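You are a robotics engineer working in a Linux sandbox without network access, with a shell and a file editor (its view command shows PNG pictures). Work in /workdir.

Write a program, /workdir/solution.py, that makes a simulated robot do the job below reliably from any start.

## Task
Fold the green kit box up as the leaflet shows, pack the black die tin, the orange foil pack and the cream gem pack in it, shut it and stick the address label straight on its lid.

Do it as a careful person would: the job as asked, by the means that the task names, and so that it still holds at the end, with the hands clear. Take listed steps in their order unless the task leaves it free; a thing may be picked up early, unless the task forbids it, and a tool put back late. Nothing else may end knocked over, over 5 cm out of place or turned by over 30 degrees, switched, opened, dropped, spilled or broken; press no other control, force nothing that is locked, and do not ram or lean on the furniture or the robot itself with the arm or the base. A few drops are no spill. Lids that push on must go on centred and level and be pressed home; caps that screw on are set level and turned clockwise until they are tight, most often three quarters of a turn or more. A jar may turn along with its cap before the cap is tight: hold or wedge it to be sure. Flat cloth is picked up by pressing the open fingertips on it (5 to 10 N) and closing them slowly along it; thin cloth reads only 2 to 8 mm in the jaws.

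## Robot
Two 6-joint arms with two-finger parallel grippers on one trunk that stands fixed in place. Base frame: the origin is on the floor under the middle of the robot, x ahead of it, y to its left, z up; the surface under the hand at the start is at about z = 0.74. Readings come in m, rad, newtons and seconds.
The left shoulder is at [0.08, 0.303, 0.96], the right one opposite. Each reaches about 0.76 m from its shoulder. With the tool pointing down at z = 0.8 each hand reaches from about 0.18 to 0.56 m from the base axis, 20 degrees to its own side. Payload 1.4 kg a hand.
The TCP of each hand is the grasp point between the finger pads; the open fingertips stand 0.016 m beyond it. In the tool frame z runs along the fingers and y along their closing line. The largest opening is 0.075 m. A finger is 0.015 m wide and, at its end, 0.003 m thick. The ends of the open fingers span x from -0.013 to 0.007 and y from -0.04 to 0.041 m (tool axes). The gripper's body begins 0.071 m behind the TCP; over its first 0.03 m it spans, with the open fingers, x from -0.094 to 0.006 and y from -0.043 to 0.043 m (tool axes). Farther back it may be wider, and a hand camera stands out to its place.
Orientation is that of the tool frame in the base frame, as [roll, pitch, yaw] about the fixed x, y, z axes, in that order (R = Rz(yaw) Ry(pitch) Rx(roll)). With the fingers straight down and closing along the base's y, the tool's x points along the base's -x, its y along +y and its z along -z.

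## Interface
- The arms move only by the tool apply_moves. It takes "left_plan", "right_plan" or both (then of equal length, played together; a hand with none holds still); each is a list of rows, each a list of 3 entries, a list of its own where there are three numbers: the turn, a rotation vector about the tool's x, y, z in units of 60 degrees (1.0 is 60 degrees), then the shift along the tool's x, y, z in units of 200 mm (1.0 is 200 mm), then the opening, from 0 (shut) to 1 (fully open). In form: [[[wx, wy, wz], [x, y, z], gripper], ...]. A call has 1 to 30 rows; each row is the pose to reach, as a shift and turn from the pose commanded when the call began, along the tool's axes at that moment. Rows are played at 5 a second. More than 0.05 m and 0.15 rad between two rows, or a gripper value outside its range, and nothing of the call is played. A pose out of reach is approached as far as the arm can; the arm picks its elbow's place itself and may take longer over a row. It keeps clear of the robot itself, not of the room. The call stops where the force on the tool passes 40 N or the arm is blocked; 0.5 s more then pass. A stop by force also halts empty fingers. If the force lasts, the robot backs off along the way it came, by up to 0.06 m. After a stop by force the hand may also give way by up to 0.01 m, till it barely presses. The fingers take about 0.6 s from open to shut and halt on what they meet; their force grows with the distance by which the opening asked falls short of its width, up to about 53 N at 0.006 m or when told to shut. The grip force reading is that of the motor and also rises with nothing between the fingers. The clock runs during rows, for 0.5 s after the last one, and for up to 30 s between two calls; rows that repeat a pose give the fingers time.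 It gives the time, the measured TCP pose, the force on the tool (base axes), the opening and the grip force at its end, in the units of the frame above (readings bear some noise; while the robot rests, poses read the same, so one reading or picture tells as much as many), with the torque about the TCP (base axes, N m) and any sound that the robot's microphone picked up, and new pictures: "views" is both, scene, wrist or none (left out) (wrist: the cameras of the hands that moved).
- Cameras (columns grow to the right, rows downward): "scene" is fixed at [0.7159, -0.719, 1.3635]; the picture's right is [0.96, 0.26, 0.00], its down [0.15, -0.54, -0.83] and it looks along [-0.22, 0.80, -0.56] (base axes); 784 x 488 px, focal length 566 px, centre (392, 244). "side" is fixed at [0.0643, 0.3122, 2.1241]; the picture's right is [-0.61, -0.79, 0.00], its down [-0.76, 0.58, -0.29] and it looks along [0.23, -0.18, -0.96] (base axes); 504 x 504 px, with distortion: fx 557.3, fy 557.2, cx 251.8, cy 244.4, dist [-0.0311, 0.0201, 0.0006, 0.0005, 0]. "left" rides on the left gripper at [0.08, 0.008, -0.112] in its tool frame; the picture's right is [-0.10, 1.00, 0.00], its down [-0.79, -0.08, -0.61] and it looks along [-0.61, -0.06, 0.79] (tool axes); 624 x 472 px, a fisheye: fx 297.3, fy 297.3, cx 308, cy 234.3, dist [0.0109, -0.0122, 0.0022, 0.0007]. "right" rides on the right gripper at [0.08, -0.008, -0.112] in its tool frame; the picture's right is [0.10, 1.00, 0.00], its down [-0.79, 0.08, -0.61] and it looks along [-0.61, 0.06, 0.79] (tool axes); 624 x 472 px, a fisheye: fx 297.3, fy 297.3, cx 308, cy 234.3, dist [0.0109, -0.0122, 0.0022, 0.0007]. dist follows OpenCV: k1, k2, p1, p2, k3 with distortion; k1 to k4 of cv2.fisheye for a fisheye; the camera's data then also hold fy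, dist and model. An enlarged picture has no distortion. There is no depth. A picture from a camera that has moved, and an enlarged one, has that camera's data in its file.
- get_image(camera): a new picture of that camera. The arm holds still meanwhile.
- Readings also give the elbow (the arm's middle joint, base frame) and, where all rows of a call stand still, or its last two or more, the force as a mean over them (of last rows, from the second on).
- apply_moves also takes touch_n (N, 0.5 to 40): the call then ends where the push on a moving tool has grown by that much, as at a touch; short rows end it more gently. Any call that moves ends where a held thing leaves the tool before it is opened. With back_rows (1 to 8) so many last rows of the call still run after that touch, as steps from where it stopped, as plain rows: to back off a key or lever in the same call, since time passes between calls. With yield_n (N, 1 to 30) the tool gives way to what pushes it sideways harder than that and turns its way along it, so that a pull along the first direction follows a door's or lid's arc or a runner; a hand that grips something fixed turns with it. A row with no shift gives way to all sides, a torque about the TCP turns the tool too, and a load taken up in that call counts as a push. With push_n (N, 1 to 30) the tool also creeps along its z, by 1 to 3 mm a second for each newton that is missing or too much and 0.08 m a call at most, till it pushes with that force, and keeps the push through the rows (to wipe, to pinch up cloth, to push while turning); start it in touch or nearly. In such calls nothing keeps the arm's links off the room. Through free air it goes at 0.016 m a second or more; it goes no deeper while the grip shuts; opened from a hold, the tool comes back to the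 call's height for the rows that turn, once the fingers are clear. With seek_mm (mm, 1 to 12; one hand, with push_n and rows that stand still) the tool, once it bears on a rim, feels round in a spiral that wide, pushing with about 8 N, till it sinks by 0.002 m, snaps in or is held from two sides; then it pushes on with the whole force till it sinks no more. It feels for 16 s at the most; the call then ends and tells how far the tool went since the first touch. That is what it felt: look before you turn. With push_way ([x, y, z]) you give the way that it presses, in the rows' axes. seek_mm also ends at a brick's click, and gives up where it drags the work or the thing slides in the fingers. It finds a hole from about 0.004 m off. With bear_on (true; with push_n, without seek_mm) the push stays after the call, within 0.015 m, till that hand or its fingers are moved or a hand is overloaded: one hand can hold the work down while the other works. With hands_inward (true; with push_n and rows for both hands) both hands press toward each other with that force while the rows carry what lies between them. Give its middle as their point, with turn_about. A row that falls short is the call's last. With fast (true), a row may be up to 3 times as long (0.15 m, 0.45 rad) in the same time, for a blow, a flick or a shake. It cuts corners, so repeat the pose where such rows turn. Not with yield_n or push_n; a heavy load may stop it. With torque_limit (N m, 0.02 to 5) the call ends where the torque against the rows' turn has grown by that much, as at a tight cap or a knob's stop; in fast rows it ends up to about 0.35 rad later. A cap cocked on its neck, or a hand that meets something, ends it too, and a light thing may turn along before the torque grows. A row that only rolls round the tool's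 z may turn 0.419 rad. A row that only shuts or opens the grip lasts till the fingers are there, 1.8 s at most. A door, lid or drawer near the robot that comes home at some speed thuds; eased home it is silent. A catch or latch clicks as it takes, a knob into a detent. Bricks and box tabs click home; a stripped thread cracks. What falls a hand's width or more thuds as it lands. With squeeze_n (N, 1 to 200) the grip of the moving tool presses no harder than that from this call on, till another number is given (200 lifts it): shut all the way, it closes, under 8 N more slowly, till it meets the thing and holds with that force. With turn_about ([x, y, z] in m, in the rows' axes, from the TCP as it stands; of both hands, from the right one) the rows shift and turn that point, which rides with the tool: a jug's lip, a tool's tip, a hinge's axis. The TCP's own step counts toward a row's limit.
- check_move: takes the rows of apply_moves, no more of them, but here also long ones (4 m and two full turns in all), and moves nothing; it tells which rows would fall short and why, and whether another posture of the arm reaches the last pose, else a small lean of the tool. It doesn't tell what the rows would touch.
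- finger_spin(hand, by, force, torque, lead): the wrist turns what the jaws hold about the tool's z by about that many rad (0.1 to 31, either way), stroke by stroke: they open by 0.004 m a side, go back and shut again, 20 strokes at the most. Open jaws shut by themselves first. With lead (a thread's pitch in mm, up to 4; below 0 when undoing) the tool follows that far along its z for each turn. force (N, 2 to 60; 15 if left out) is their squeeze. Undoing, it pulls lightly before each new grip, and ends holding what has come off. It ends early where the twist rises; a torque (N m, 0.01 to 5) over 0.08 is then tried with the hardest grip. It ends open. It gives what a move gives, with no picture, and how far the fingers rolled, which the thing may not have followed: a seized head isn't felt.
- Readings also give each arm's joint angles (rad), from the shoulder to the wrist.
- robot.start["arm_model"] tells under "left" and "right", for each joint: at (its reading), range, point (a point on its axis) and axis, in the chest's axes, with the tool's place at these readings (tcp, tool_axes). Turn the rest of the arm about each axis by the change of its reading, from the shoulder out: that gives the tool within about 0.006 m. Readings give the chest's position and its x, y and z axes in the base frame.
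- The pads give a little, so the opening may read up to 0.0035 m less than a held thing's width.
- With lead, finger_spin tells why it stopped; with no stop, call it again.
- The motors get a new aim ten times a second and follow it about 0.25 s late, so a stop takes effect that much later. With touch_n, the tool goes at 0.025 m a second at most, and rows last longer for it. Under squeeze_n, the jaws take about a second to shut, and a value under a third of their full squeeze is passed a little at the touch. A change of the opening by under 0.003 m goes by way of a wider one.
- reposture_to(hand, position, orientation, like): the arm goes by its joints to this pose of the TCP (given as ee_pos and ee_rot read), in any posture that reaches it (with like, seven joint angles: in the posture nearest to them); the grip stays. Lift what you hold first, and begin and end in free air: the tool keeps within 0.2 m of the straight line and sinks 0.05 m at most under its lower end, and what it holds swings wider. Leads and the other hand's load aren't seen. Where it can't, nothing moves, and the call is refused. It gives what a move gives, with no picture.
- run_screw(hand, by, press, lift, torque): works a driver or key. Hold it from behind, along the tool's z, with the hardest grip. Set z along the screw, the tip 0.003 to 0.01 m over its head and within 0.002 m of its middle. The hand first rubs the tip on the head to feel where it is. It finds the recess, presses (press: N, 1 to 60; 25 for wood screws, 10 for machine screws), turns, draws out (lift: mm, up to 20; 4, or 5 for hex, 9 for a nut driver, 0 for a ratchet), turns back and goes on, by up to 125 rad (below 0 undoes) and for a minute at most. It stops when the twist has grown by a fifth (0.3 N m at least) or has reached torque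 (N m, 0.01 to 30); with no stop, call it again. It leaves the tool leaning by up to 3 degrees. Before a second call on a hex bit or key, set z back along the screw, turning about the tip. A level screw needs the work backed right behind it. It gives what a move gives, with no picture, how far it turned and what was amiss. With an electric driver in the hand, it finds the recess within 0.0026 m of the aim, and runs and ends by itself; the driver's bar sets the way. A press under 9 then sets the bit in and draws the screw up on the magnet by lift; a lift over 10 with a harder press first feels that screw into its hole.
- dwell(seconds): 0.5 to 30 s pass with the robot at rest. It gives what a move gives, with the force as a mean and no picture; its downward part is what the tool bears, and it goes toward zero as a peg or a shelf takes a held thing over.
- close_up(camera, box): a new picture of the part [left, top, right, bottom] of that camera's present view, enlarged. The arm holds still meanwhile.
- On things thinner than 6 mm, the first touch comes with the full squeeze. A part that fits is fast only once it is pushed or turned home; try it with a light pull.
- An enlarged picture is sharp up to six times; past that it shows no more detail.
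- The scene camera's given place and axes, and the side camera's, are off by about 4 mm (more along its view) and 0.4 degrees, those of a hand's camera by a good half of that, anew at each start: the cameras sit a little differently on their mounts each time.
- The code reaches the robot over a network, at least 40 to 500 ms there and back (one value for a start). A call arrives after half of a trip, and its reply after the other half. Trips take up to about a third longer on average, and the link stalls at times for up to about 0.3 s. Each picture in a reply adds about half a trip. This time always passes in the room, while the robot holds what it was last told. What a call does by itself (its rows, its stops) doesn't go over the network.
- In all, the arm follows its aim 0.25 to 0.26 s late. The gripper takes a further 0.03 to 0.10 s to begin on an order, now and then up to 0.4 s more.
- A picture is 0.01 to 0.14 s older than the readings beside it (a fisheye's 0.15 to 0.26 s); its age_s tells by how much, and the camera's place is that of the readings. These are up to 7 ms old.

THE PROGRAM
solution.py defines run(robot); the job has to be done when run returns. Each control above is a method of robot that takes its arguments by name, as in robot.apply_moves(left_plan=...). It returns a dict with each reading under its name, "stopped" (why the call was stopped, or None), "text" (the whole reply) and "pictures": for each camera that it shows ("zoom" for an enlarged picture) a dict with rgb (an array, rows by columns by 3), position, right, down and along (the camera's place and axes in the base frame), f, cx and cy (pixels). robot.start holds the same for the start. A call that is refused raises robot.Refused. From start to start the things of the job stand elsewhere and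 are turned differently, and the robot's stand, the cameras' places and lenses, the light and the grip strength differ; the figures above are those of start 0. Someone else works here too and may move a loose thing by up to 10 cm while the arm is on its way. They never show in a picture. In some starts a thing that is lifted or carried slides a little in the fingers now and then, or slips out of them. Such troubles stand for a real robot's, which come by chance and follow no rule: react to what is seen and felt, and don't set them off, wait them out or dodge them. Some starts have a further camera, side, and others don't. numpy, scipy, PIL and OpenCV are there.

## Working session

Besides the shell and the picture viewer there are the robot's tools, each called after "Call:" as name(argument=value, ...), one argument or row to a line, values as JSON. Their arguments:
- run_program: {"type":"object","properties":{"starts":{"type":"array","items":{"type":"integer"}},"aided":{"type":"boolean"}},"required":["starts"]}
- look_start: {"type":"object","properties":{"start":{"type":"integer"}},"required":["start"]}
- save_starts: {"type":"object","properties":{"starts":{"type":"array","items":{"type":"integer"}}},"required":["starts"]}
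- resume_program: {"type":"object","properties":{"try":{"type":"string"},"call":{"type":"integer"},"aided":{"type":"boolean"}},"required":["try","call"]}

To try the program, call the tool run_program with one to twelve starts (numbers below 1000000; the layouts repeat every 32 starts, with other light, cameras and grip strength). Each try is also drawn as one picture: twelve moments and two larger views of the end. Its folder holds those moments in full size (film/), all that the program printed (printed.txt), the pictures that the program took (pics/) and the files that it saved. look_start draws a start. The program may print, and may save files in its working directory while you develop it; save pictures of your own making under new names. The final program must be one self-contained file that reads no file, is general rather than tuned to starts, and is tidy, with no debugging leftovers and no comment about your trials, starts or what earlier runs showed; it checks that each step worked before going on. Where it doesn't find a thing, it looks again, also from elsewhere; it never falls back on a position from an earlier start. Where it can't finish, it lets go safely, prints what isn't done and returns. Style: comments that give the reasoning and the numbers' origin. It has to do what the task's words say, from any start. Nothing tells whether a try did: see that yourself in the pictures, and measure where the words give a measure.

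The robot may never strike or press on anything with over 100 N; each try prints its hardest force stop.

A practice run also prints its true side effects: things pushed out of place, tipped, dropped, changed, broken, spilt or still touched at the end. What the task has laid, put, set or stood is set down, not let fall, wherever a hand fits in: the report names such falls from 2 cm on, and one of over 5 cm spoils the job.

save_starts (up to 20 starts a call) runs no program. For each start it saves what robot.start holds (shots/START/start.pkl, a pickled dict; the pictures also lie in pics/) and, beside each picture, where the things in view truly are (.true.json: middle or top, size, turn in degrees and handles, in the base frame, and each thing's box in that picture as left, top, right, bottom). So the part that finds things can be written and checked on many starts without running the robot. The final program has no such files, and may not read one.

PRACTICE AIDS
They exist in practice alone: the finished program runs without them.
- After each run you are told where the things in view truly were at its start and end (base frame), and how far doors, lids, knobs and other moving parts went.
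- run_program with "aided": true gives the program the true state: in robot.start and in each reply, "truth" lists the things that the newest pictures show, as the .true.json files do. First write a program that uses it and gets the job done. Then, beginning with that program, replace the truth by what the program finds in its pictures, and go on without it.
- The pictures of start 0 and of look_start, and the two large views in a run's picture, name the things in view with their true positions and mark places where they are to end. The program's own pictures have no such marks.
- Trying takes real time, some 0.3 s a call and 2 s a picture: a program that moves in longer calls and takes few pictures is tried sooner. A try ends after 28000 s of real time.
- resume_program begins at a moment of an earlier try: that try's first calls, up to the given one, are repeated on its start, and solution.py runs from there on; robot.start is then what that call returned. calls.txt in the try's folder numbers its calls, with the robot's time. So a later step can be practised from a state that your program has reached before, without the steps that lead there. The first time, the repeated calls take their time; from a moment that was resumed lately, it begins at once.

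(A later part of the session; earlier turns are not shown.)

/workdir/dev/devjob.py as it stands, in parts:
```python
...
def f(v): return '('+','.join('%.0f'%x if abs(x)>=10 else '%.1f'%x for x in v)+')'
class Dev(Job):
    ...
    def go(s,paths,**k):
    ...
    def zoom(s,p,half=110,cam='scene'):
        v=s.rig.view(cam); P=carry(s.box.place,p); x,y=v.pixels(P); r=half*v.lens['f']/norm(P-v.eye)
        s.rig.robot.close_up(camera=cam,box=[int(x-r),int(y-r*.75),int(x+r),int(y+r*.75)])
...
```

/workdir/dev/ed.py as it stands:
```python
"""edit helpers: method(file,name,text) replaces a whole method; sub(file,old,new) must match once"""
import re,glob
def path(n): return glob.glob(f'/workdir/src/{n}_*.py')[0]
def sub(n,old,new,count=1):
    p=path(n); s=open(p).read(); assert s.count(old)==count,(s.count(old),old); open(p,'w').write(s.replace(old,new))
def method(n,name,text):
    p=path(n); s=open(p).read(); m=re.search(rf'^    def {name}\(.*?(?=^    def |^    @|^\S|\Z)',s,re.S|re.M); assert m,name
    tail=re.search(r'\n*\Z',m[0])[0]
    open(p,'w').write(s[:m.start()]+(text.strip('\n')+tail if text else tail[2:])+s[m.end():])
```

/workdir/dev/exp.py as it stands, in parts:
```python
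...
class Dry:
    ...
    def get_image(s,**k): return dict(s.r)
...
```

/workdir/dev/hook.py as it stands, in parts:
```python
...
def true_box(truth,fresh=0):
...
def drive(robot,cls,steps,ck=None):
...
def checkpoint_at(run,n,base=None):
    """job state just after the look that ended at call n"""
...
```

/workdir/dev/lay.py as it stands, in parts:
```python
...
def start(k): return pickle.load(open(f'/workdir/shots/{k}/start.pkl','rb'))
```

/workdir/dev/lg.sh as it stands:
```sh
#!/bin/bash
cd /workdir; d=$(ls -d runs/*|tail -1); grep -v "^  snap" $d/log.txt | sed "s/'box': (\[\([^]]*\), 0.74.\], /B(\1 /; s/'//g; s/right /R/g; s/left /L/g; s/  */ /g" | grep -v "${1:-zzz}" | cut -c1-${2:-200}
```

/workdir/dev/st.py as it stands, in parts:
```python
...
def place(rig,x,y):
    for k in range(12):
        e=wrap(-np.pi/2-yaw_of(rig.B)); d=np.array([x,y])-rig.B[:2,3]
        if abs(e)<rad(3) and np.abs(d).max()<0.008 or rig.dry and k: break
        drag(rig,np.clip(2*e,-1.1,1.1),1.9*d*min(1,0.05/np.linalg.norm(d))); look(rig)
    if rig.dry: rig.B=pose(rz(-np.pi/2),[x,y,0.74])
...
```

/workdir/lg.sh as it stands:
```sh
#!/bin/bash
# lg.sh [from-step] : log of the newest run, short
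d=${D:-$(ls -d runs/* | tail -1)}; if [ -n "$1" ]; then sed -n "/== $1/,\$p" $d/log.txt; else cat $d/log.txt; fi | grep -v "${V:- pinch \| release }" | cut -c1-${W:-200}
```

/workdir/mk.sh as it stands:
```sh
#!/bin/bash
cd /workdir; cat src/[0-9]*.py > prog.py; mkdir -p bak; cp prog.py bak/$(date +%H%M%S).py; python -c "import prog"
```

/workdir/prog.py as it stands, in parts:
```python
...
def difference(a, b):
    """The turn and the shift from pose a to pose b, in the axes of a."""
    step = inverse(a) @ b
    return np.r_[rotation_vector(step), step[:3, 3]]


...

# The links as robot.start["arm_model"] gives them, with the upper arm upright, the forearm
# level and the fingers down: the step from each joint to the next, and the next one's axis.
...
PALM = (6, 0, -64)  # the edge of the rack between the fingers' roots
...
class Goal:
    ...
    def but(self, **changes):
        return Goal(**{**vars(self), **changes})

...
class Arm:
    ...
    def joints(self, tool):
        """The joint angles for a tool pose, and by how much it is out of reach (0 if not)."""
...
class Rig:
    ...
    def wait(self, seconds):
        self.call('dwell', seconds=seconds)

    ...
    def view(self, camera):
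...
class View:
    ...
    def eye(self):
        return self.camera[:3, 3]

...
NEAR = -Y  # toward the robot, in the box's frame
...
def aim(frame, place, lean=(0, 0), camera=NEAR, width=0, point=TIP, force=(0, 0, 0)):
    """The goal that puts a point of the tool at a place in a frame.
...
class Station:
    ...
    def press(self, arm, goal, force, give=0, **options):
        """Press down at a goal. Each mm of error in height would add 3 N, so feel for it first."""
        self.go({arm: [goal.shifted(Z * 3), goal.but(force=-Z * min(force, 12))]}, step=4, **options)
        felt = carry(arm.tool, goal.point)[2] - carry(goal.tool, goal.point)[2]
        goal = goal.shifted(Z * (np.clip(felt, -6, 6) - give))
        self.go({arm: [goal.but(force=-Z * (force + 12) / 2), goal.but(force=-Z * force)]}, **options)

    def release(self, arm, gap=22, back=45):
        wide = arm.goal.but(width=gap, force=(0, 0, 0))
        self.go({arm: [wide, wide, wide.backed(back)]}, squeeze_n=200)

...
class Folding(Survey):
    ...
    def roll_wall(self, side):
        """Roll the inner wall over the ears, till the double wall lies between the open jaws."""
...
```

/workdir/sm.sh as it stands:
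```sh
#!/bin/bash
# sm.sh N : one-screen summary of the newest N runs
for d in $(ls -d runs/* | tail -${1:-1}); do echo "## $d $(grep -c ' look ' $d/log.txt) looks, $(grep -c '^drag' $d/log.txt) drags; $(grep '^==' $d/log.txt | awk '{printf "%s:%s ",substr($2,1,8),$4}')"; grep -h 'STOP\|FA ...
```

```bash
cd /workdir; ./sm.sh 3
```

```text
## runs/082_start1 28 looks, 8 drags; survey:49 place_bl:105 prise_si:155 raise_fr:198 turn_in_:255 failed:311 
cal True 9.7 s (1.0,4.2,-10)
target [390. 120.   0.] edge 244 label (422,-292) -94
FAILED Unfinished('the tabs of the right outer wall do not click home') ['lock_right:1441', 'lock_wall:1432']
## runs/082_start2 37 looks, 14 drags; survey:49 place_bl:147 prise_si:187 raise_fr:220 turn_in_:277 lock_rig:317 lock_lef:354 failed:457 
cal True 10.2 s (0.0,-2.4,-8.4)
target [375. -65.   0.] edge 232 label (470,-448) -50
  STOP lay 1624 Blocked('the left arm does not reach [371. 363. 101.]')
  STOP lay 1624 Blocked('the left arm does not reach [369. 361. 101.]')
  STOP lay 1624 Blocked('the left arm does not reach [366. 360. 101.]')
  STOP lay 1624 Blocked('the left arm does not reach [364. 357. 101.]')
FAILED Unfinished('the gem pack is not in the box') ['pack_goods:1498', 'pack:1513']
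## runs/082_start3 18 looks, 3 drags; survey:49 place_bl:70 prise_si:110 raise_fr:143 turn_in_:200 failed:241 
cal True 9.7 s (0.5,9.6,-13)
target [375. -20.   0.] edge 172 label (394,-392) -90
FAILED Unfinished('the tabs of the right outer wall do not click home') ['lock_right:1441', 'lock_wall:1432']
```

```bash
cd /workdir; for s in 1 3; do D=runs/082_start$s V=' pinch \| release \| hold_down ' ./lg.sh turn_in_ears | cut -c1-190; done
```

```text
== turn_in_ears call 255 t 405
  . 260 turn R (95,65,44) e(-17,23,23) r8 F(0,5,5) w2.2
 look 265 0.79 814 (384,127,-94) err (1.5,-8.6,0.2) back 22/22 Rbackear 85/89 Lbackear 86/?
  . 269 raise_back_wall R (220,-30,110) e(-1.3,2.3,1.4) r0 F(-3,4,0) w0.0
  . 270 turn L (-95,31,35) e(0.7,1.2,1.9) r1 F(-1,-4,16) w2.2
 look 274 0.65 765 (379,125,-94) err (1.1,-7.4,-0.4) back 77/77
  . 275 turn L (-95,25,29) e(0.1,7.7,6.8) r2 F(-1,-1,14) w2.2
 look 279 0.73 783 (377,125,-93) err (1.9,-7.9,-1.1) back 79/79
  . 280 turn L (-95,21,23) e(0.6,14,11) r4 F(-1,-1,13) w2.2
 look 284 0.70 743 (377,125,-93) err (1.4,-9.1,-1.7) back 80/80
  . 285 turn L (-95,19,17) e(1.6,17,15) r5 F(-1,-8,21) w2.2
 look 289 0.69 767 (380,125,-92) err (1.1,-9.7,-1.2) back 82/82
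  . 290 lift_wall R (248,-12,27) e(0.1,0.9,0.5) r0 F(0,-1,2) w0.0
  . 291 lift_wall R (239,-12,19) e(1.4,-2.8,-0.7) r1 F(6,-4,4) w0.0
  . 292 lift_wall R (83,-12,117) e(-1.5,-0.6,1.8) r1 F(5,-3,1) w0.0
 look 296 0.47 529 (380,125,-92) err (1.9,-9.4,-1.2) Router 79/83 Rwalltop 91/8 Rinner 93/30
  . 297 roll_wall R (67,12,32) e(1.4,0.9,2.1) r1 F(2,-3,4) w33.1
  . 298 squeeze_wall R (92,-36,79) e(0,2,2.7) r1 F(4,-3,3) w14.8
  . 299 press R (92,-36,73) e(0.8,0.6,0.5) r1 F(3,-3,14) w14.8
  . 300 press R (92,-36,72) e(1.5,-0.8,-1.4) r1 F(1,-2,24) w14.8
  . 301 squeeze_wall R (92,-36,72) e(3.7,-0.2,-1.3) r1 F(2,-3,25) w8.6
  . 302 squeeze_wall R (92,-36,72) e(1.2,0.5,-1.8) r1 F(1,-3,23) w14.8
  . 303 press R (92,-36,73) e(-0.1,0.2,-0.3) r1 F(1,-0,10) w15.1
  . 304 press R (92,-36,72) e(2.6,-1.3,-2.5) r1 F(1,-1,26) w15.1
  . 305 squeeze_wall R (92,-36,72) e(3.8,-1.2,-2.3) r1 F(1,-1,27) w8.6
  . 306 squeeze_wall R (92,-36,72) e(2.3,-0.6,-1.9) r1 F(1,-1,25) w14.8
  . 307 press R (92,-36,73) e(0.5,0.9,-0.2) r1 F(-2,0,11) w14.8
  . 308 press R (92,-36,72) e(2.8,-1.5,-2.5) r1 F(-0,1,26) w14.8
  . 309 squeeze_wall R (92,-36,72) e(4.8,-0.9,-2.4) r1 F(3,-2,26) w8.6
  . 310 squeeze_wall R (92,-36,72) e(2.4,-0.6,-2.5) r1 F(1,-3,27) w15.5
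FAILED Unfinished('the tabs of the right outer wall do not click home') ['lock_right:1441', 'lock_wall:1432']
== failed call 311 t 482
== turn_in_ears call 200 t 322
  . 205 turn R (95,65,44) e(-0.5,0.2,-2.4) r0 F(-2,7,-5) w2.2
 look 210 0.79 861 (365,-19,-92) err (1.1,-4.6,-16) back 44/44 Lbackear 78/?
  . 214 raise_back_wall R (220,-30,110) e(-2.7,0.4,-0.6) r0 F(0,-4,-1) w0.0
  . 215 turn L (-95,31,35) e(-0.9,-1.3,-0.1) r0 F(-2,-6,16) w2.2
 look 219 0.74 707 (364,-15,-92) err (0.6,-4.7,-17) back 89/89
  . 220 lift_wall R (249,-12,24) e(-1.5,-1.5,1.1) r0 F(-0,0,3) w0.0
  . 221 lift_wall R (240,-12,16) e(-0.7,-2.6,0.3) r1 F(5,0,1) w0.0
  . 222 lift_wall R (85,-12,117) e(-1.3,1.4,1.5) r1 F(3,-3,0) w0.0
 look 226 0.61 589 (365,-13,-93) err (1.0,-4.9,-17) Rfrontear 84/88 Router 80/81 Rwalltop 16/9 Rinner 38/31
  . 227 roll_wall R (67,12,32) e(4.1,-0.8,-0.1) r1 F(1,-1,4) w33.1
  . 228 squeeze_wall R (92,-36,79) e(0.4,1.1,2.9) r1 F(1,-2,5) w15.1
  . 229 press R (92,-36,73) e(-0.4,-1,2) r1 F(-1,2,15) w15.1
  . 230 press R (92,-36,74) e(1,-1,-0.3) r1 F(-1,0,21) w15.1
  . 231 squeeze_wall R (92,-36,74) e(3.3,-1.5,-0.8) r1 F(1,1,22) w8.6
  . 232 squeeze_wall R (92,-36,74) e(2,-0.7,-1.3) r1 F(-1,-0,17) w14.8
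  . 233 press R (92,-36,73) e(1,0.2,0.4) r1 F(1,-2,12) w15.1
  . 234 press R (92,-36,72) e(2,-1.6,-1.7) r1 F(1,-2,26) w15.1
  . 235 squeeze_wall R (92,-36,72) e(3.7,-2.6,-2) r1 F(2,-2,27) w9.0
  . 236 squeeze_wall R (92,-36,72) e(3,-1.3,-1.4) r1 F(1,-2,26) w14.8
  . 237 press R (92,-36,73) e(1.2,-0.1,0.6) r1 F(2,-3,11) w14.8
  . 238 press R (92,-36,73) e(3.2,-2.3,-2.8) r1 F(2,-2,26) w14.8
  . 239 squeeze_wall R (92,-36,73) e(4.6,-3.1,-3.6) r2 F(2,-2,27) w9.0
  . 240 squeeze_wall R (92,-36,73) e(3.4,-2.7,-2.9) r1 F(1,-2,26) w14.8
FAILED Unfinished('the tabs of the right outer wall do not click home') ['lock_right:1441', 'lock_wall:1432']
== failed call 241 t 383
```

```bash
cd /workdir && D=runs/082_start2 V=' pinch \| release \| hold_down ' ./lg.sh turn_in_ears | sed '/== lock_left/q' | cut -c1-150; for s in 1 2 3; do echo; grep -h 'look' runs/082_start$s/log.txt | sed -n '/front/p' | cut -c1-150 | head -5; done
```

```text
== turn_in_ears call 277 t 413
  . 282 turn R (95,65,44) e(-0.6,-0.3,-1.1) r0 F(-2,2,4) w2.0
 look 287 0.76 999 (370,-66,-94) err (-0.2,1.0,-7.9) back 44/45 Lbackear 80/?
  . 291 raise_back_wall R (220,-30,110) e(-0.2,0.6,0.2) r0 F(-1,-4,-1) w0.0
  . 292 turn L (-95,31,35) e(-0.7,-2.7,-1.7) r1 F(-0,-1,8) w2.0
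 look 296 0.75 1049 (369,-65,-94) err (-0.0,2.4,-8.9) back 88/88
  . 297 lift_wall R (249,-12,23) e(0.4,1.2,0.4) r0 F(0,1,3) w0.0
  . 298 lift_wall R (240,-12,15) e(-1.8,-1.6,0.5) r1 F(3,2,1) w0.0
  . 299 lift_wall R (86,-12,117) e(-1.7,-1.4,0.6) r0 F(2,-4,0) w0.0
 look 303 0.70 778 (369,-63,-94) err (-0.4,1.4,-9.3) Rfrontear 85/89 Router 84/84 Rwalltop 6/7 Rinner 27/26
  . 304 roll_wall R (67,12,32) e(3.9,-0.6,-1.5) r1 F(1,-2,5) w32.8
  . 305 squeeze_wall R (92,-36,79) e(-0.9,2,1.1) r1 F(3,-1,3) w15.4
  . 306 press R (92,-36,73) e(-0.2,1.1,0.8) r1 F(0,-2,17) w14.8
  . 307 press R (92,-36,73) e(1.3,0.2,-0.7) r1 F(-0,-0,23) w14.5
  . 308 squeeze_wall R (92,-36,73) e(2,-0.1,-1.1) r2 F(0,-2,24) w9.0
  ! 309 ['heard: click, click']
  . 309 squeeze_wall R (92,-36,73) e(2.1,0.3,-1.8) r1 F(-2,1,18) w14.5
 look 317 0.69 1173 (371,-64,-94) err (0.1,2.4,-8.2) front 86/87 back 84/? Lbackear 87/?
== lock_right call 317 t 473
  . 320 hold_front R (45,-61,48) e(-0.2,0.8,-0.2) r0 F(1,-4,11) w2.6
 look 324 0.74 1036 (370,-64,-94) err (-0.0,3.4,-8.1) front 90/89
  . 325 lift_wall L (-248,-16,24) e(-1.6,-0.5,0.7) r0 F(0,-3,2) w0.0
  . 326 lift_wall L (-239,-16,16) e(-1.9,-0.8,1.3) r0 F(-8,1,6) w0.0
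  . 327 lift_wall L (-84,-16,117) e(1.7,-0.1,2.4) r1 F(-2,-2,3) w0.0
 look 331 0.71 951 (369,-64,-94) err (-0.1,4.0,-9.5) Lfrontear 85/89 Louter 80/83 Lwalltop 17/8 Linner 29/30
  . 332 roll_wall L (-67,12,32) e(-3.4,-0.6,1.9) r1 F(-1,0,4) w33.6
  . 333 squeeze_wall L (-92,-36,79) e(0.4,1.7,3.1) r1 F(-2,-3,3) w15.1
  . 334 press L (-92,-36,73) e(-0.3,0.3,1.9) r1 F(1,-0,17) w15.1
  . 335 press L (-92,-36,74) e(-1.7,-0.8,-1) r1 F(1,-1,23) w14.8
  . 336 squeeze_wall L (-92,-36,74) e(-3.2,-0.3,-1.2) r1 F(-4,-4,21) w8.7
  . 337 squeeze_wall L (-92,-36,74) e(-1.7,-0.3,-1.4) r1 F(1,-0,21) w15.4
  . 338 press L (-92,-36,73) e(-0.7,0.8,0.9) r1 F(0,1,12) w15.4
  . 339 press L (-92,-36,73) e(-3.1,-1.5,-2.1) r1 F(1,-1,26) w15.4
  . 340 squeeze_wall L (-92,-36,73) e(-3.7,-1.6,-1.8) r1 F(-2,-2,25) w9.0
  ! 341 ['heard: click, click']
  . 341 squeeze_wall L (-92,-36,73) e(-2.9,-1.5,-3.2) r1 F(2,0,21) w14.8
 look 347 0.73 1030 (370,-64,-94) err (-0.3,3.3,-8.5) Lfrontear 87/90
  . 348 slide_box R (14,-55,49) e(-1.3,1.1,0.5) r1 F(2,-1,1) w2.6
 look 354 0.70 1151 (377,-28,-90) err (-0.1,1.2,-8.1) Lfrontear 85/90
== lock_left call 354 t 524

 look 165 0.90 694 (394,122,-91) err (0.7,-8.1,2.3) front 2/4
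 look 175 0.90 700 (391,122,-91) err (0.9,-8.2,2.0) front 5/6
 look 185 0.91 705 (389,122,-91) err (0.7,-8.0,2.8) front 14/13
 look 198 0.73 686 (393,123,-94) err (1.4,-7.7,1.4) front 87/87 Rfrontear -14/-14 Lfrontear -14/-14
 look 209 0.74 733 (395,121,-94) err (0.7,-6.4,2.0) Lfrontear 84/84

 look 197 0.92 737 (371,-68,-93) err (-0.7,2.2,-7.1) front 3/4
 look 207 0.94 746 (368,-68,-92) err (-0.5,2.3,-7.0) front 12/12
 look 220 0.76 841 (370,-68,-94) err (-0.1,2.6,-7.6) front 88/89 Rfrontear -24/-26 Lfrontear -25/-26
 look 231 0.75 902 (371,-69,-95) err (-0.1,4.0,-8.0) Lfrontear 84/84
 look 242 0.77 978 (371,-67,-94) err (-0.2,2.5,-7.4) Rfrontear 84/84

 look 120 0.92 608 (368,-19,-89) err (0.6,-6.2,-15) front 5/6
 look 130 0.94 619 (365,-19,-89) err (0.8,-5.5,-15) front 15/14
 look 143 0.75 668 (368,-19,-91) err (1.0,-4.8,-15) front 87/89 Rfrontear -25/-26 Lfrontear -25/-26
 look 154 0.71 692 (369,-21,-92) err (1.0,-4.1,-15) Lfrontear 83/83
 look 165 0.69 675 (368,-21,-92) err (0.8,-3.2,-16) Lfrontear 87/86
```

```bash
cd /workdir && cat >> dev/devjob.py <<'E'
    def tab(s,side,tag=''):
        k='right' if side>0 else 'left'; n=s.rig.robot.n
        for cam in(('left','right')[side<0],'scene','side'):
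            try: s.rig.robot.get_image(camera=cam)
            except s.rig.robot.Refused: continue
            A=true_box(s.rig.robot.truth,n+1)[1]
            if all(k+' '+w in A for w in('outer wall','wall top','inner wall')): break
        o,t,i=(A.get(k+' '+w,np.nan) for w in('outer wall','wall top','inner wall')); a=s.arm(side)
        x=98.4+69*cos(o)+6.7*cos(o+t)+70.9*cos(o+t+i); z=1.5+69*sin(o)+6.7*sin(o+t)+70.9*sin(o+t+i)
        print('   tab',tag,'%.1f %.1f %.1f x %.1f z %.1f'%(o,t,i,x,z),'w %.1f'%a.width,'F',f(np.round(s.box.place[:3,:3].T@a.force)),'clicks',s.rig.clicks)
E
cat > solution.py <<'E'
import sys; sys.path[:0]=['/workdir','/workdir/dev']
from devjob import *
class D(Dev):
    def exp(s):
        side=1; s.roll_wall(1); s.tab(1,'rolled'); s.verbose=False
        def at(z, width): return s.at((side * (99.5 - max(width, 10) / 2), -36, 72 + z), (0, -36), NEAR, width, PALM)
        arm=s.right
        s.go({arm: [at(11, 26), at(9, 16), at(9, 8), at(9, 8), at(9, 8)]}, squeeze_n=200); s.tab(1,'shut')
        s.go({arm:[at(7,15)]}); s.tab(1,'15')
        s.press(arm, at(1, 15), 25, 1); s.tab(1,'press')
        for a,b in((15,11.5),(11.5,8),(8,11.5),(11.5,15)):
            s.go({arm: [arm.goal.but(width=w) for w in np.linspace(a,b,15)[1:]]}); s.tab(1,f'{a}->{b}')
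        s.go({arm: [arm.goal.but(width=w) for w in np.linspace(15,7.5,30)]}); s.tab(1,'slow')
def run(robot): drive(robot,D,['exp'],checkpoint_at('/workdir/runs/082_start3',226))
E
cd dev && python -c "
from devjob import *
print(checkpoint_at('/workdir/runs/082_start3',226))"
```

```text
/workdir/ck/082_start3_226.pkl
```

Call:
resume_program(
  try="082_start3",
  call=226,
  aided=true,
)

```text
start 3: the program ran to its end; ended at 398 s after 20 calls; force stops 0; side effects: kit box left back ear is still touched; kit box right side is still touched; kit box right inner is still touched; kit box right roll is still touched; picture: runs/083_start3/film.png
truly, at the start (base frame, m): green kit box middle [0.371, -0.043, 0.741], turned -143.0 degrees; black die tin middle [0.471, 0.326, 0.757], turned -73.0 degrees; green kit box inside top [0.373, -0.047, 0.743], turned -143.0 degrees; orange foil pack middle [0.378, 0.305, 0.758], turned -77.0 degrees; cream gem pack middle [0.29, 0.285, 0.757], turned -81.0 degrees; address label middle [0.404, -0.398, 0.815], turned -91.0 degrees; kit goods board middle [0.378, 0.305, 0.744], turned -77.0 degrees; green kit box right front ear middle [0.216, -0.04, 0.741], turned to -0.0 degrees (shut 90.0, open 0.0); green kit box right outer wall middle [0.264, -0.123, 0.741], turned to 0.0 degrees (shut 90.0, open 0.0); green kit box right wall top middle [0.234, -0.145, 0.741], turned to 0.0 degrees (shut 90.0, open 0.0); green kit box left front ear middle [0.413, 0.106, 0.741], turned to -0.0 degrees (shut 90.0, open 0.0); green kit box front wall middle [0.314, 0.033, 0.741], turned to 0.0 degrees (shut 90.0, open 0.0); green kit box right inner wall middle [0.204, -0.167, 0.741], turned to 0.0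 degrees (shut 90.0, open 0.0); green kit box right back ear middle [0.329, -0.193, 0.741], turned to 0.0 degrees (shut 90.0, open 0.0); green kit box back wall middle [0.428, -0.121, 0.741], turned to -0.0 degrees (shut 90.0, open 0.0); green kit box left outer wall middle [0.478, 0.036, 0.741], turned to 0.0 degrees (shut 90.0, open 0.0)
truly, at the end (base frame, m): green kit box middle [0.384, -0.019, 0.741], turned -94.0 degrees; black die tin middle [0.471, 0.326, 0.757], turned -74.0 degrees; orange foil pack middle [0.378, 0.305, 0.758], turned -77.0 degrees; cream gem pack middle [0.29, 0.285, 0.757], turned -81.0 degrees; address label middle [0.404, -0.398, 0.815], turned -91.0 degrees; green kit box right outer wall middle [0.377, -0.117, 0.776], turned to 90.2 degrees (shut 90.0, open 0.0); green kit box right inner wall middle [0.377, -0.11, 0.779], turned to 110.0 degrees (shut 90.0, open 0.0); green kit box left back ear middle [0.425, 0.073, 0.775], turned to 91.5 degrees (shut 90.0, open 0.0); green kit box right back ear middle [0.411, -0.116, 0.775], turned to 89.7 degrees (shut 90.0, open 0.0); green kit box right front ear middle [0.341, -0.111, 0.777], turned to 89.7 degrees (shut 90.0, open 0.0); green kit box right wall top middle [0.377, -0.113, 0.812], turned to 70.1 degrees (shut 90.0, open 0.0); green kit box left front ear middle [0.354, 0.081, 0.777], turned to 85.8 degrees (shut 90.0, open 0.0); green kit box left outer wall middle [0.393, 0.114, 0.742], turned to 0.1 degrees (shut 90.0, open 0.0); green kit box left wall top middle [0.396, 0.152, 0.742], turned to -0.8 degrees (shut 90.0, open 0.0); green kit box left lid wing middle [0.454, 0.089, 0.871], turned to 0.2 degrees (shut 90.0, open 0.0); green kit box back wall middle [0.446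, -0.023, 0.776], turned to 89.5 degrees (shut 90.0, open 0.0)
truly, parts that move: green kit box right front ear turns from 90 (shut) to 0 (open) degrees: -0 at the start, -52.4 to 166.3 on the way, 89.7 at the end; green kit box right outer wall turns from 90 (shut) to 0 (open) degrees: 0 at the start, -0.1 to 90.4 on the way, 90.2 at the end; green kit box right wall top turns from 90 (shut) to 0 (open) degrees: 0 at the start, -0.9 to 70.4 on the way, 70.1 at the end; green kit box left front ear turns from 90 (shut) to 0 (open) degrees: -0 at the start, -52.4 to 163.4 on the way, 85.8 at the end; green kit box front wall turns from 90 (shut) to 0 (open) degrees: 0 at the start, 0 to 153.3 on the way, 86.6 at the end; green kit box right inner wall turns from 90 (shut) to 0 (open) degrees: 0 at the start, 0 to 139.2 on the way, 110 at the end; green kit box right back ear turns from 90 (shut) to 0 (open) degrees: 0 at the start, 0 to 154.1 on the way, 89.7 at the end; green kit box back wall turns from 90 (shut) to 0 (open) degrees: -0 at the start, -0.1 to 89.5 on the way, 89.5 at the end
```

```bash
cd /workdir; ./lg.sh
```

```text
  . 227 roll_wall R (67,12,32) e(4.6,-1.1,0.3) r1 F(-0,1,3) w33.1
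   tab rolled 90.3 12.4 139.2 x 63.2 z 14.5 w 33.1 F (-0.0,1.0,3.0) clicks 0
   tab shut 90.4 58.4 121.1 x 92.1 z 3.1 w 8.6 F (2.0,-5.0,12) clicks 0
   tab 15 90.3 49.8 123.3 x 84.7 z 4.4 w 15.1 F (2.0,-3.0,3.0) clicks 0
   tab press 90.0 57.9 116.7 x 86.1 z 3.5 w 14.8 F (1.0,-1.0,20) clicks 0
   tab 15->11.5 90.3 68.9 108.9 x 89.4 z 2.0 w 11.2 F (1.0,1.0,19) clicks 0
   tab 11.5->8 90.3 70.4 109.6 x 92.1 z 1.8 w 9.0 F (1.0,1.0,20) clicks 0
   tab 8->11.5 90.2 69.2 109.4 x 90.4 z 2.0 w 11.5 F (0.0,-0.0,20) clicks 0
   tab 11.5->15 90.0 69.4 109.1 x 90.3 z 2.0 w 14.4 F (1.0,0.0,19) clicks 0
  ! 244 ['stopped in row 24 (right hand): the held thing left the tool; the commanded pose is now the measured one']
   tab slow 90.2 70.1 110.0 x 92.2 z 1.9 w 9.0 F (2.0,0.0,23) clicks 0
== exp call 246 t 398
```

```bash
cd /workdir && cat > solution.py <<'E'
import sys; sys.path[:0]=['/workdir','/workdir/dev']
from devjob import *
class D(Dev):
    def exp(s):
        side=1; s.roll_wall(1); s.verbose=False
        def at(z, width): return s.at((side * (99.5 - max(width, 10) / 2), -36, 72 + z), (0, -36), NEAR, width, PALM)
        arm=s.right
        s.go({arm: [at(11, 26), at(9, 16), at(9, 8), at(9, 8), at(9, 8)]}, squeeze_n=200)
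        for w in(11.4,11,10.6,10.2,9.8,9.4):
            s.go({arm:[at(7,15)]},rest=2); s.go({arm:[at(7,w)]},rest=2); s.tab(1,f'{w} set')
            s.press(arm, at(1, w), 25, 1); s.tab(1,'press')
            s.go({arm:[arm.goal.but(force=-Z*33)]},rest=2); s.tab(1,'hard')
            if s.rig.clicks: break
        s.zoom((92,0,30),60)
        s.rig.view('left')
def run(robot): drive(robot,D,['exp'],checkpoint_at('/workdir/runs/082_start3',226))
E
```

```text
(no output)
```

Call:
resume_program(
  try="082_start3",
  call=226,
  aided=true,
)

```text
start 3: the program ran to its end; ended at 381 s after 32 calls; force stops 0; side effects: kit box left back ear is still touched; kit box right roll is still touched; picture: runs/084_start3/film.png
truly, at the start (base frame, m): green kit box middle [0.371, -0.043, 0.741], turned -143.0 degrees; black die tin middle [0.471, 0.326, 0.757], turned -73.0 degrees; green kit box inside top [0.373, -0.047, 0.743], turned -143.0 degrees; orange foil pack middle [0.378, 0.305, 0.758], turned -77.0 degrees; cream gem pack middle [0.29, 0.285, 0.757], turned -81.0 degrees; address label middle [0.404, -0.398, 0.815], turned -91.0 degrees; kit goods board middle [0.378, 0.305, 0.744], turned -77.0 degrees; green kit box right front ear middle [0.216, -0.04, 0.741], turned to -0.0 degrees (shut 90.0, open 0.0); green kit box right outer wall middle [0.264, -0.123, 0.741], turned to 0.0 degrees (shut 90.0, open 0.0); green kit box right wall top middle [0.234, -0.145, 0.741], turned to 0.0 degrees (shut 90.0, open 0.0); green kit box left front ear middle [0.413, 0.106, 0.741], turned to -0.0 degrees (shut 90.0, open 0.0); green kit box front wall middle [0.314, 0.033, 0.741], turned to 0.0 degrees (shut 90.0, open 0.0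); green kit box right inner wall middle [0.204, -0.167, 0.741], turned to 0.0 degrees (shut 90.0, open 0.0); green kit box right back ear middle [0.329, -0.193, 0.741], turned to 0.0 degrees (shut 90.0, open 0.0); green kit box back wall middle [0.428, -0.121, 0.741], turned to -0.0 degrees (shut 90.0, open 0.0); green kit box left outer wall middle [0.478, 0.036, 0.741], turned to 0.0 degrees (shut 90.0, open 0.0)
truly, at the end (base frame, m): green kit box middle [0.384, -0.019, 0.741], turned -94.0 degrees; black die tin middle [0.471, 0.326, 0.757], turned -74.0 degrees; green kit box inside top [0.388, -0.019, 0.743], turned -94.0 degrees; orange foil pack middle [0.378, 0.305, 0.758], turned -77.0 degrees; cream gem pack middle [0.29, 0.285, 0.757], turned -81.0 degrees; address label middle [0.404, -0.398, 0.815], turned -91.0 degrees; green kit box right inner wall middle [0.377, -0.11, 0.776], turned to 89.9 degrees (shut 90.0, open 0.0); green kit box right outer wall middle [0.377, -0.117, 0.776], turned to 89.6 degrees (shut 90.0, open 0.0); green kit box left back ear middle [0.425, 0.073, 0.775], turned to 91.7 degrees (shut 90.0, open 0.0); green kit box right front ear middle [0.341, -0.111, 0.777], turned to 89.5 degrees (shut 90.0, open 0.0); green kit box right back ear middle [0.411, -0.116, 0.775], turned to 89.5 degrees (shut 90.0, open 0.0); green kit box right wall top middle [0.377, -0.113, 0.81], turned to 90.5 degrees (shut 90.0, open 0.0); green kit box left front ear middle [0.355, 0.081, 0.777], turned to 85.8 degrees (shut 90.0, open 0.0); green kit box left outer wall middle [0.394, 0.114, 0.742], turned to 0.1 degrees (shut 90.0, open 0.0); green kit box left wall top middle [0.396, 0.152, 0.742], turned to -0.8 degrees (shut 90.0,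 open 0.0); green kit box left lid wing middle [0.454, 0.09, 0.871], turned to 0.2 degrees (shut 90.0, open 0.0)
truly, parts that move: green kit box right front ear turns from 90 (shut) to 0 (open) degrees: -0 at the start, -0 to 90 on the way, 89.5 at the end; green kit box right outer wall turns from 90 (shut) to 0 (open) degrees: 0 at the start, 0 to 90.4 on the way, 89.6 at the end; green kit box right wall top turns from 90 (shut) to 0 (open) degrees: 0 at the start, 0 to 90.5 on the way, 90.5 at the end; green kit box left front ear turns from 90 (shut) to 0 (open) degrees: -0 at the start, -0 to 85.9 on the way, 85.8 at the end; green kit box front wall turns from 90 (shut) to 0 (open) degrees: 0 at the start, 0 to 0 on the way, 0 at the end; green kit box right inner wall turns from 90 (shut) to 0 (open) degrees: 0 at the start, 0 to 139.4 on the way, 89.9 at the end; green kit box right back ear turns from 90 (shut) to 0 (open) degrees: 0 at the start, 0 to 89.5 on the way, 89.5 at the end; green kit box back wall turns from 90 (shut) to 0 (open) degrees: -0 at the start, -0 to 89.6 on the way, 89.6 at the end
```

```bash
cd /workdir; ./lg.sh
```

```text
  . 227 roll_wall R (67,12,32) e(4.9,-1.3,0.7) r1 F(1,-2,4) w33.1
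  ! 230 ['stopped in row 3 (right hand): the held thing left the tool; the commanded pose is now the measured one']
  ! 231 ['stopped in row 2 (right hand): the held thing left the tool; the commanded pose is now the measured one']
   tab 11.4 set 90.4 52.4 122.3 x 86.5 z 3.9 w 14.4 F (3.0,-2.0,2.0) clicks 0
   tab press 90.3 68.8 109.9 x 90.5 z 2.0 w 11.5 F (1.0,-1.0,23) clicks 0
   tab hard 90.3 68.8 109.8 x 90.4 z 2.0 w 11.2 F (0.0,1.0,23) clicks 0
   tab 11 set 90.3 59.6 118.7 x 90.5 z 3.0 w 10.8 F (-2.0,3.0,-2.0) clicks 0
   tab press 90.0 69.2 109.4 x 90.4 z 2.0 w 10.8 F (2.0,-3.0,27) clicks 0
   tab hard 90.0 69.2 109.4 x 90.4 z 2.0 w 10.8 F (0.0,-1.0,27) clicks 0
   tab 10.6 set 90.3 60.3 118.3 x 90.8 z 2.9 w 10.8 F (-0.0,1.0,-2.0) clicks 0
  ! 251 ['heard: click, click']
   tab press 89.7 82.9 97.4 x 92.1 z 0.5 w 10.8 F (0.0,0.0,22) clicks 2
   tab hard 89.6 90.4 89.9 x 92.1 z -0.4 w 10.8 F (-0.0,-0.0,21) clicks 2
  ! 257 ['8.00 times; it has an f, cx and cy of its own']
== exp call 258 t 381
```

```bash
cd /workdir; cat > /tmp/e.py <<'E'
import sys; sys.path.insert(0,'/workdir/dev')
from ed import *
method(5,'squeeze_wall','''
    def squeeze_wall(self, side):
        """Shut the jaws low on the double wall and press its tabs home; tells if they clicked.

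        Pitched by 36 degrees, the hand bears on the wall's top with its palm. With the jaws over
        10.7 mm apart the tabs stand beside their slots; under 9.4 mm the pads' friction holds all.
        """
        def at(z, width):
            return self.at((side * (99.5 - max(width, 10) / 2), -36, 72 + z), (0, -36), NEAR, width, PALM)

        arm, clicks = self.arm(side), self.rig.clicks
        self.go({arm: [at(11, 26), at(9, 16), at(9, 8), at(9, 8), at(9, 8)]}, squeeze_n=200)
        for width in (10, 9.5, 10.4, 9, 10):
            self.go({arm: [at(7, 16)]}, rest=1)
            self.go({arm: [at(7, width)]}, rest=2)
            self.press(arm, at(1, width), 27, 1)
            self.go({arm: [arm.goal.but(width=15)]}, rest=2)
            if self.rig.clicks >= clicks + 2:
                break
        self.release(arm, 26, 100)
        return self.rig.clicks > clicks
''')
E
python /tmp/e.py; ./mk.sh; cat > solution.py <<'E'
import sys; sys.path[:0]=['/workdir','/workdir/dev']
from devjob import *
class D(Dev):
    def exp(s):
        a=s.right; s.verbose=False; print(s.rig.robot.start['arm_model']['right'])
        def rep(t): print(t,a.joints(a.command)[0][1:4],a.joints(a.reading)[0][1:4]-a.joints(a.command)[0][1:4],difference(a.command,a.reading)[[1,3,5]])
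        for lean,z,xs in((0,180,(380,420,435,445,455,465,435,380)),(20,180,(440,490,510,520,530,540,510,440))):
            for x in xs:
                s.go({a:[aim(np.eye(4),(x,-300,z),(-lean,0),-X)]},rest=1); rep((lean,x))
        for x in(530,440,515,440):
            s.go({a:[aim(np.eye(4),(x,-300,180),(-20,0),-X)]},rest=1); rep(('jump',x)); s.rig.wait(1); rep('  later')
def run(robot): drive(robot,D,['exp'])
E
```

```text
(no output)
```

Call:
run_program(
  starts=[0],
  aided=true,
)

```text
start 0: the program ran to its end; ended at 30 s after 24 calls; force stops 0; side effects: none; picture: runs/085_start0/film.png
truly, at the start (base frame, m): green kit box middle [0.503, 0.025, 0.741], turned 60.0 degrees; black die tin middle [0.539, 0.431, 0.757], turned -96.0 degrees; green kit box inside top [0.5, 0.027, 0.743], turned 60.0 degrees; orange foil pack middle [0.446, 0.447, 0.758], turned -100.0 degrees; cream gem pack middle [0.357, 0.462, 0.757], turned -103.0 degrees; address label middle [0.499, -0.299, 0.815], turned -83.0 degrees; green kit box right lid wing middle [0.393, 0.217, 0.741], turned to 0.0 degrees (shut 90.0, open 0.0); kit goods board middle [0.446, 0.447, 0.744], turned -100.0 degrees; green kit box tuck flap middle [0.259, 0.164, 0.741], turned to -0.0 degrees (shut 90.0, open 0.0); green kit box right back ear middle [0.482, 0.178, 0.741], turned to 0.0 degrees (shut 90.0, open 0.0); green kit box lid middle [0.338, 0.119, 0.741], turned to 0.0 degrees (shut 90.0, open 0.0); label feeder middle [0.537, -0.294, 0.777], turned -83.0 degrees; green kit box left inner wall middle [0.4, -0.156, 0.741], turned to 0.0 degrees (shut 90.0, open 0.0); green kit box back wall middle [0.419, 0.072, 0.741], turned to -0.0 degrees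 (shut 90.0, open 0.0); green kit box left wall top middle [0.418, -0.124, 0.741], turned to 0.0 degrees (shut 90.0, open 0.0); green kit box right inner wall middle [0.606, 0.205, 0.741], turned to 0.0 degrees (shut 90.0, open 0.0)
truly, at the end (base frame, m): green kit box middle [0.503, 0.025, 0.741], turned 60.0 degrees; black die tin middle [0.539, 0.431, 0.757], turned -96.0 degrees; green kit box inside top [0.5, 0.027, 0.743], turned 60.0 degrees; orange foil pack middle [0.446, 0.447, 0.758], turned -100.0 degrees; cream gem pack middle [0.357, 0.462, 0.757], turned -103.0 degrees; address label middle [0.499, -0.299, 0.815], turned -83.0 degrees; label feeder middle [0.537, -0.294, 0.777], turned -83.0 degrees; green kit box left inner wall middle [0.4, -0.156, 0.741], turned to 0.0 degrees (shut 90.0, open 0.0); green kit box right lid wing middle [0.393, 0.217, 0.741], turned to 0.0 degrees (shut 90.0, open 0.0); green kit box left wall top middle [0.418, -0.124, 0.741], turned to 0.0 degrees (shut 90.0, open 0.0); kit goods board middle [0.446, 0.447, 0.744], turned -100.0 degrees; green kit box left front ear middle [0.524, -0.129, 0.741], turned to -0.0 degrees (shut 90.0, open 0.0); green kit box left outer wall middle [0.437, -0.091, 0.741], turned to 0.0 degrees (shut 90.0, open 0.0); green kit box tuck flap middle [0.259, 0.164, 0.741], turned to -0.0 degrees (shut 90.0, open 0.0); green kit box right back ear middle [0.482, 0.178, 0.741], turned to 0.0 degrees (shut 90.0, open 0.0); green kit box lid middle [0.338, 0.119, 0.741], turned to 0.0 degrees (shut 90.0, open 0.0)
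truly, parts that move: green kit box right lid wing turns from 90 (shut) to 0 (open) degrees: 0 at the start, 0 to 0 on the way, 0 at the end; green kit box tuck flap turns from 90 (shut) to 0 (open) degrees: -0 at the start, -0 to -0 on the way, -0 at the end; green kit box right back ear turns from 90 (shut) to 0 (open) degrees: 0 at the start, 0 to 0 on the way, 0 at the end; green kit box lid turns from 90 (shut) to 0 (open) degrees: 0 at the start, 0 to 0 on the way, 0 at the end; green kit box left inner wall turns from 90 (shut) to 0 (open) degrees: 0 at the start, 0 to 0 on the way, 0 at the end; green kit box back wall turns from 90 (shut) to 0 (open) degrees: -0 at the start, -0 to -0 on the way, -0 at the end; green kit box left wall top turns from 90 (shut) to 0 (open) degrees: 0 at the start, 0 to 0 on the way, 0 at the end; green kit box right inner wall turns from 90 (shut) to 0 (open) degrees: 0 at the start, 0 to 0 on the way, 0 at the end
```

```bash
cd /workdir && W=900 ./lg.sh
```

```text
{'at': [-0.30281, 0.111, 0.0, 1.81811, 1.21876, 1.57917, -0.29915], 'range': [[-2.58309, 3.01942], [-1.53589, 2.05949], [0.0, 0.0], [0.03491, 3.05433], [-1.53589, 1.53589], [0.03491, 3.10669], [-2.05949, 2.05949]], 'point': [[0.06, -0.3, -0.0409], [0.0791, -0.3059, 0.0], [0.0791, -0.3059, 0.0], [0.107, -0.3147, 0.2624], [0.3461, -0.3894, 0.2327], [0.3833, -0.401, 0.1584], [0.3453, -0.3895, 0.1234]], 'axis': [[0.0, 0.0, 1.0], [0.2983, 0.9545, 0.0], [0.0, 0.0, 0.0], [0.2983, 0.9545, 0.0], [0.2983, 0.9545, 0.0], [-0.9545, 0.2983, 0.0062], [-0.0084, -0.0061, -0.9999]], 'slides': [False, False, False, False, False, False, False], 'tcp': [0.3002, -0.3901, -0.0072], 'tool_axes': [[-1.0, 0.0037, 0.0084], [0.0037, 1.0, -0.0062], [-0.0084, -0.0061, -0.9999]]}
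(0, 380) [ 20.8  -0.1 -20.7] [ 0.3 -0.7  0.4] [-0.  -1.5 -1.2]
(0, 420) [ 30.  -13.5 -16.6] [ 0.5 -0.9  0.2] [-0.3 -3.1 -0.9]
(0, 435) [ 33.8 -19.3 -14.5] [-0.  -0.3  0.1] [-0.3 -1.1 -1.4]
(0, 445) [ 36.4 -23.6 -12.9] [-0.  -0.2 -0.1] [-0.3 -1.1 -0.7]
(0, 455) [ 39.3 -28.2 -11.1] [-0.1 -0.1 -0. ] [-0.2 -0.4 -0.8]
(0, 465) [ 42.3 -33.3  -9. ] [-0.3  0.1 -0.2] [-0.4 -0.5 -1.6]
(0, 435) [ 33.8 -19.3 -14.5] [ 0.3 -0.   0.1] [0.4 0.5 1.7]
(0, 380) [ 20.8  -0.1 -20.7] [ 0.2  0.1 -0. ] [0.3 0.6 1.4]
(20, 440) [ 14.2   8.7 -42.9] [-0.1  0.3 -0. ] [0.2 1.5 0.5]
(20, 490) [ 25.2  -6.2 -39. ] [-0.5  0.9 -0.8] [-0.4  0.8 -0. ]
(20, 510) [ 29.9 -13.3 -36.7] [-0.3  0.7 -0.7] [-0.3  0.3  1.1]
(20, 520) [ 32.4 -17.1 -35.3] [-0.3  0.6 -0.6] [-0.3  0.1  0.5]
(20, 530) [ 35.  -21.2 -33.8] [-0.2  0.4 -0.5] [-0.3 -0.3  0.2]
(20, 540) [ 37.7 -25.6 -32.2] [-0.5  0.6 -0.5] [-0.4 -0.3 -0.9]
(20, 510) [ 29.9 -13.3 -36.7] [-0.1  0.5  0. ] [0.4 2.6 1. ]
(20, 440) [ 14.2   8.7 -42.9] [ 0.1 -0.3  0.6] [ 0.4  0.8 -0.8]
('jump', 530) [ 35.  -21.2 -33.8] [-0.3  0.1 -0.1] [-0.3 -0.6 -1.9]
  later [ 35.  -21.2 -33.8] [-0.3  0.1 -0.1] [-0.3 -0.7 -1.9]
('jump', 440) [ 14.2   8.7 -42.9] [ 0.5 -0.7  0.7] [ 0.5 -0.4 -0. ]
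  later [ 14.2   8.7 -42.9] [ 0.5 -0.6  0.6] [ 0.5 -0.2  0.2]
('jump', 515) [ 31.2 -15.1 -36. ] [ 0.  -0.4  0.1] [-0.3 -2.1 -1.3]
  later [ 31.2 -15.1 -36. ] [ 0.  -0.4  0.1] [-0.3 -2.2 -1.4]
('jump', 440) [ 14.2   8.7 -42.9] [ 0.1 -0.7  0.9] [ 0.4  0.  -2. ]
  later [ 14.2   8.7 -42.9] [ 0.1 -0.7  0.9] [ 0.4  0.  -2. ]
== exp call 24 t 30
```

```bash
cd /workdir && cat > solution.py <<'E'
import sys; sys.path[:0]=['/workdir','/workdir/dev']
from devjob import *
class D(Dev):
    def exp(s):
        a=s.right; s.verbose=False
        def rep(t): print(t,a.joints(a.command)[0][1:4],a.joints(a.reading)[0][1:4]-a.joints(a.command)[0][1:4],difference(a.command,a.reading)[[1,3,5]])
        G=lambda x,lean=20: aim(np.eye(4),(x,-300,180),(-lean,0),-X)
        for x in(540,560,570,580,585,590,594,597,580,560):
            s.go({a:[G(x)]},rest=1); rep((20,x))
        for x in(570,580,588,594,598):
            s.go({a:[G(440)]},rest=1); rep('  back'); s.go({a:[G(x)]},rest=1); rep(('jump',x)); s.rig.wait(1); rep('  later')
        for x in(480,500,520,531):
            s.go({a:[G(400,0)]},rest=1); s.go({a:[G(x,0)]},rest=1); rep(('vert',x))
def run(robot): drive(robot,D,['exp'])
E
```

```text
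(no output)
```

Call:
run_program(
  starts=[0],
  aided=true,
)

```text
start 0: the program ran to its end; ended at 48 s after 33 calls; force stops 0; side effects: none; picture: runs/086_start0/film.png
truly, at the start (base frame, m): green kit box middle [0.503, 0.025, 0.741], turned 60.0 degrees; black die tin middle [0.539, 0.431, 0.757], turned -96.0 degrees; green kit box inside top [0.5, 0.027, 0.743], turned 60.0 degrees; orange foil pack middle [0.446, 0.447, 0.758], turned -100.0 degrees; cream gem pack middle [0.357, 0.462, 0.757], turned -103.0 degrees; address label middle [0.499, -0.299, 0.815], turned -83.0 degrees; green kit box right lid wing middle [0.393, 0.217, 0.741], turned to 0.0 degrees (shut 90.0, open 0.0); kit goods board middle [0.446, 0.447, 0.744], turned -100.0 degrees; green kit box tuck flap middle [0.259, 0.164, 0.741], turned to -0.0 degrees (shut 90.0, open 0.0); green kit box right back ear middle [0.482, 0.178, 0.741], turned to 0.0 degrees (shut 90.0, open 0.0); green kit box lid middle [0.338, 0.119, 0.741], turned to 0.0 degrees (shut 90.0, open 0.0); label feeder middle [0.537, -0.294, 0.777], turned -83.0 degrees; green kit box left inner wall middle [0.4, -0.156, 0.741], turned to 0.0 degrees (shut 90.0, open 0.0); green kit box back wall middle [0.419, 0.072, 0.741], turned to -0.0 degrees (shut 90.0, open 0.0); green kit box left wall top middle [0.418, -0.124, 0.741], turned to 0.0 degrees (shut 90.0, open 0.0); green kit box right inner wall middle [0.606, 0.205, 0.741], turned to 0.0 degrees (shut 90.0, open 0.0)
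truly, at the end (base frame, m): green kit box middle [0.503, 0.025, 0.741], turned 60.0 degrees; black die tin middle [0.539, 0.431, 0.757], turned -96.0 degrees; green kit box inside top [0.5, 0.027, 0.743], turned 60.0 degrees; orange foil pack middle [0.446, 0.447, 0.758], turned -100.0 degrees; cream gem pack middle [0.357, 0.462, 0.757], turned -103.0 degrees; address label middle [0.499, -0.299, 0.815], turned -83.0 degrees; label feeder middle [0.537, -0.294, 0.777], turned -83.0 degrees; green kit box left front ear middle [0.524, -0.129, 0.741], turned to -0.0 degrees (shut 90.0, open 0.0); green kit box right lid wing middle [0.393, 0.217, 0.741], turned to 0.0 degrees (shut 90.0, open 0.0); kit goods board middle [0.446, 0.447, 0.744], turned -100.0 degrees; green kit box left inner wall middle [0.4, -0.156, 0.741], turned to 0.0 degrees (shut 90.0, open 0.0); blue t-shirt middle [0.759, -0.31, 0.778], its own corners (two of the hem, then the upper outer ends) [[0.805, -0.33, 0.745], [0.739, -0.327, 0.745], [0.669, -0.336, 0.745], [0.83, -0.274, 0.745]], the middle of its top edge [0.721, -0.318, 0.8], 18% lying open; green kit box left wall top middle [0.418, -0.124, 0.741], turned to 0.0 degrees (shut 90.0, open 0.0); grey shirt tray middle [0.755, -0.315, 0.765], turned -90.0 degrees; green kit box left outer wall middle [0.437, -0.091, 0.741], turned to 0.0 degrees (shut 90.0, open 0.0); green kit box tuck flap middle [0.259, 0.164, 0.741], turned to -0.0 degrees (shut 90.0, open 0.0)
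truly, parts that move: green kit box right lid wing turns from 90 (shut) to 0 (open) degrees: 0 at the start, 0 to 0 on the way, 0 at the end; green kit box tuck flap turns from 90 (shut) to 0 (open) degrees: -0 at the start, -0 to -0 on the way, -0 at the end; green kit box right back ear turns from 90 (shut) to 0 (open) degrees: 0 at the start, 0 to 0 on the way, 0 at the end; green kit box lid turns from 90 (shut) to 0 (open) degrees: 0 at the start, 0 to 0 on the way, 0 at the end; green kit box left inner wall turns from 90 (shut) to 0 (open) degrees: 0 at the start, 0 to 0 on the way, 0 at the end; green kit box back wall turns from 90 (shut) to 0 (open) degrees: -0 at the start, -0 to -0 on the way, -0 at the end; green kit box left wall top turns from 90 (shut) to 0 (open) degrees: 0 at the start, 0 to 0 on the way, 0 at the end; green kit box right inner wall turns from 90 (shut) to 0 (open) degrees: 0 at the start, 0 to 0 on the way, 0 at the end
```

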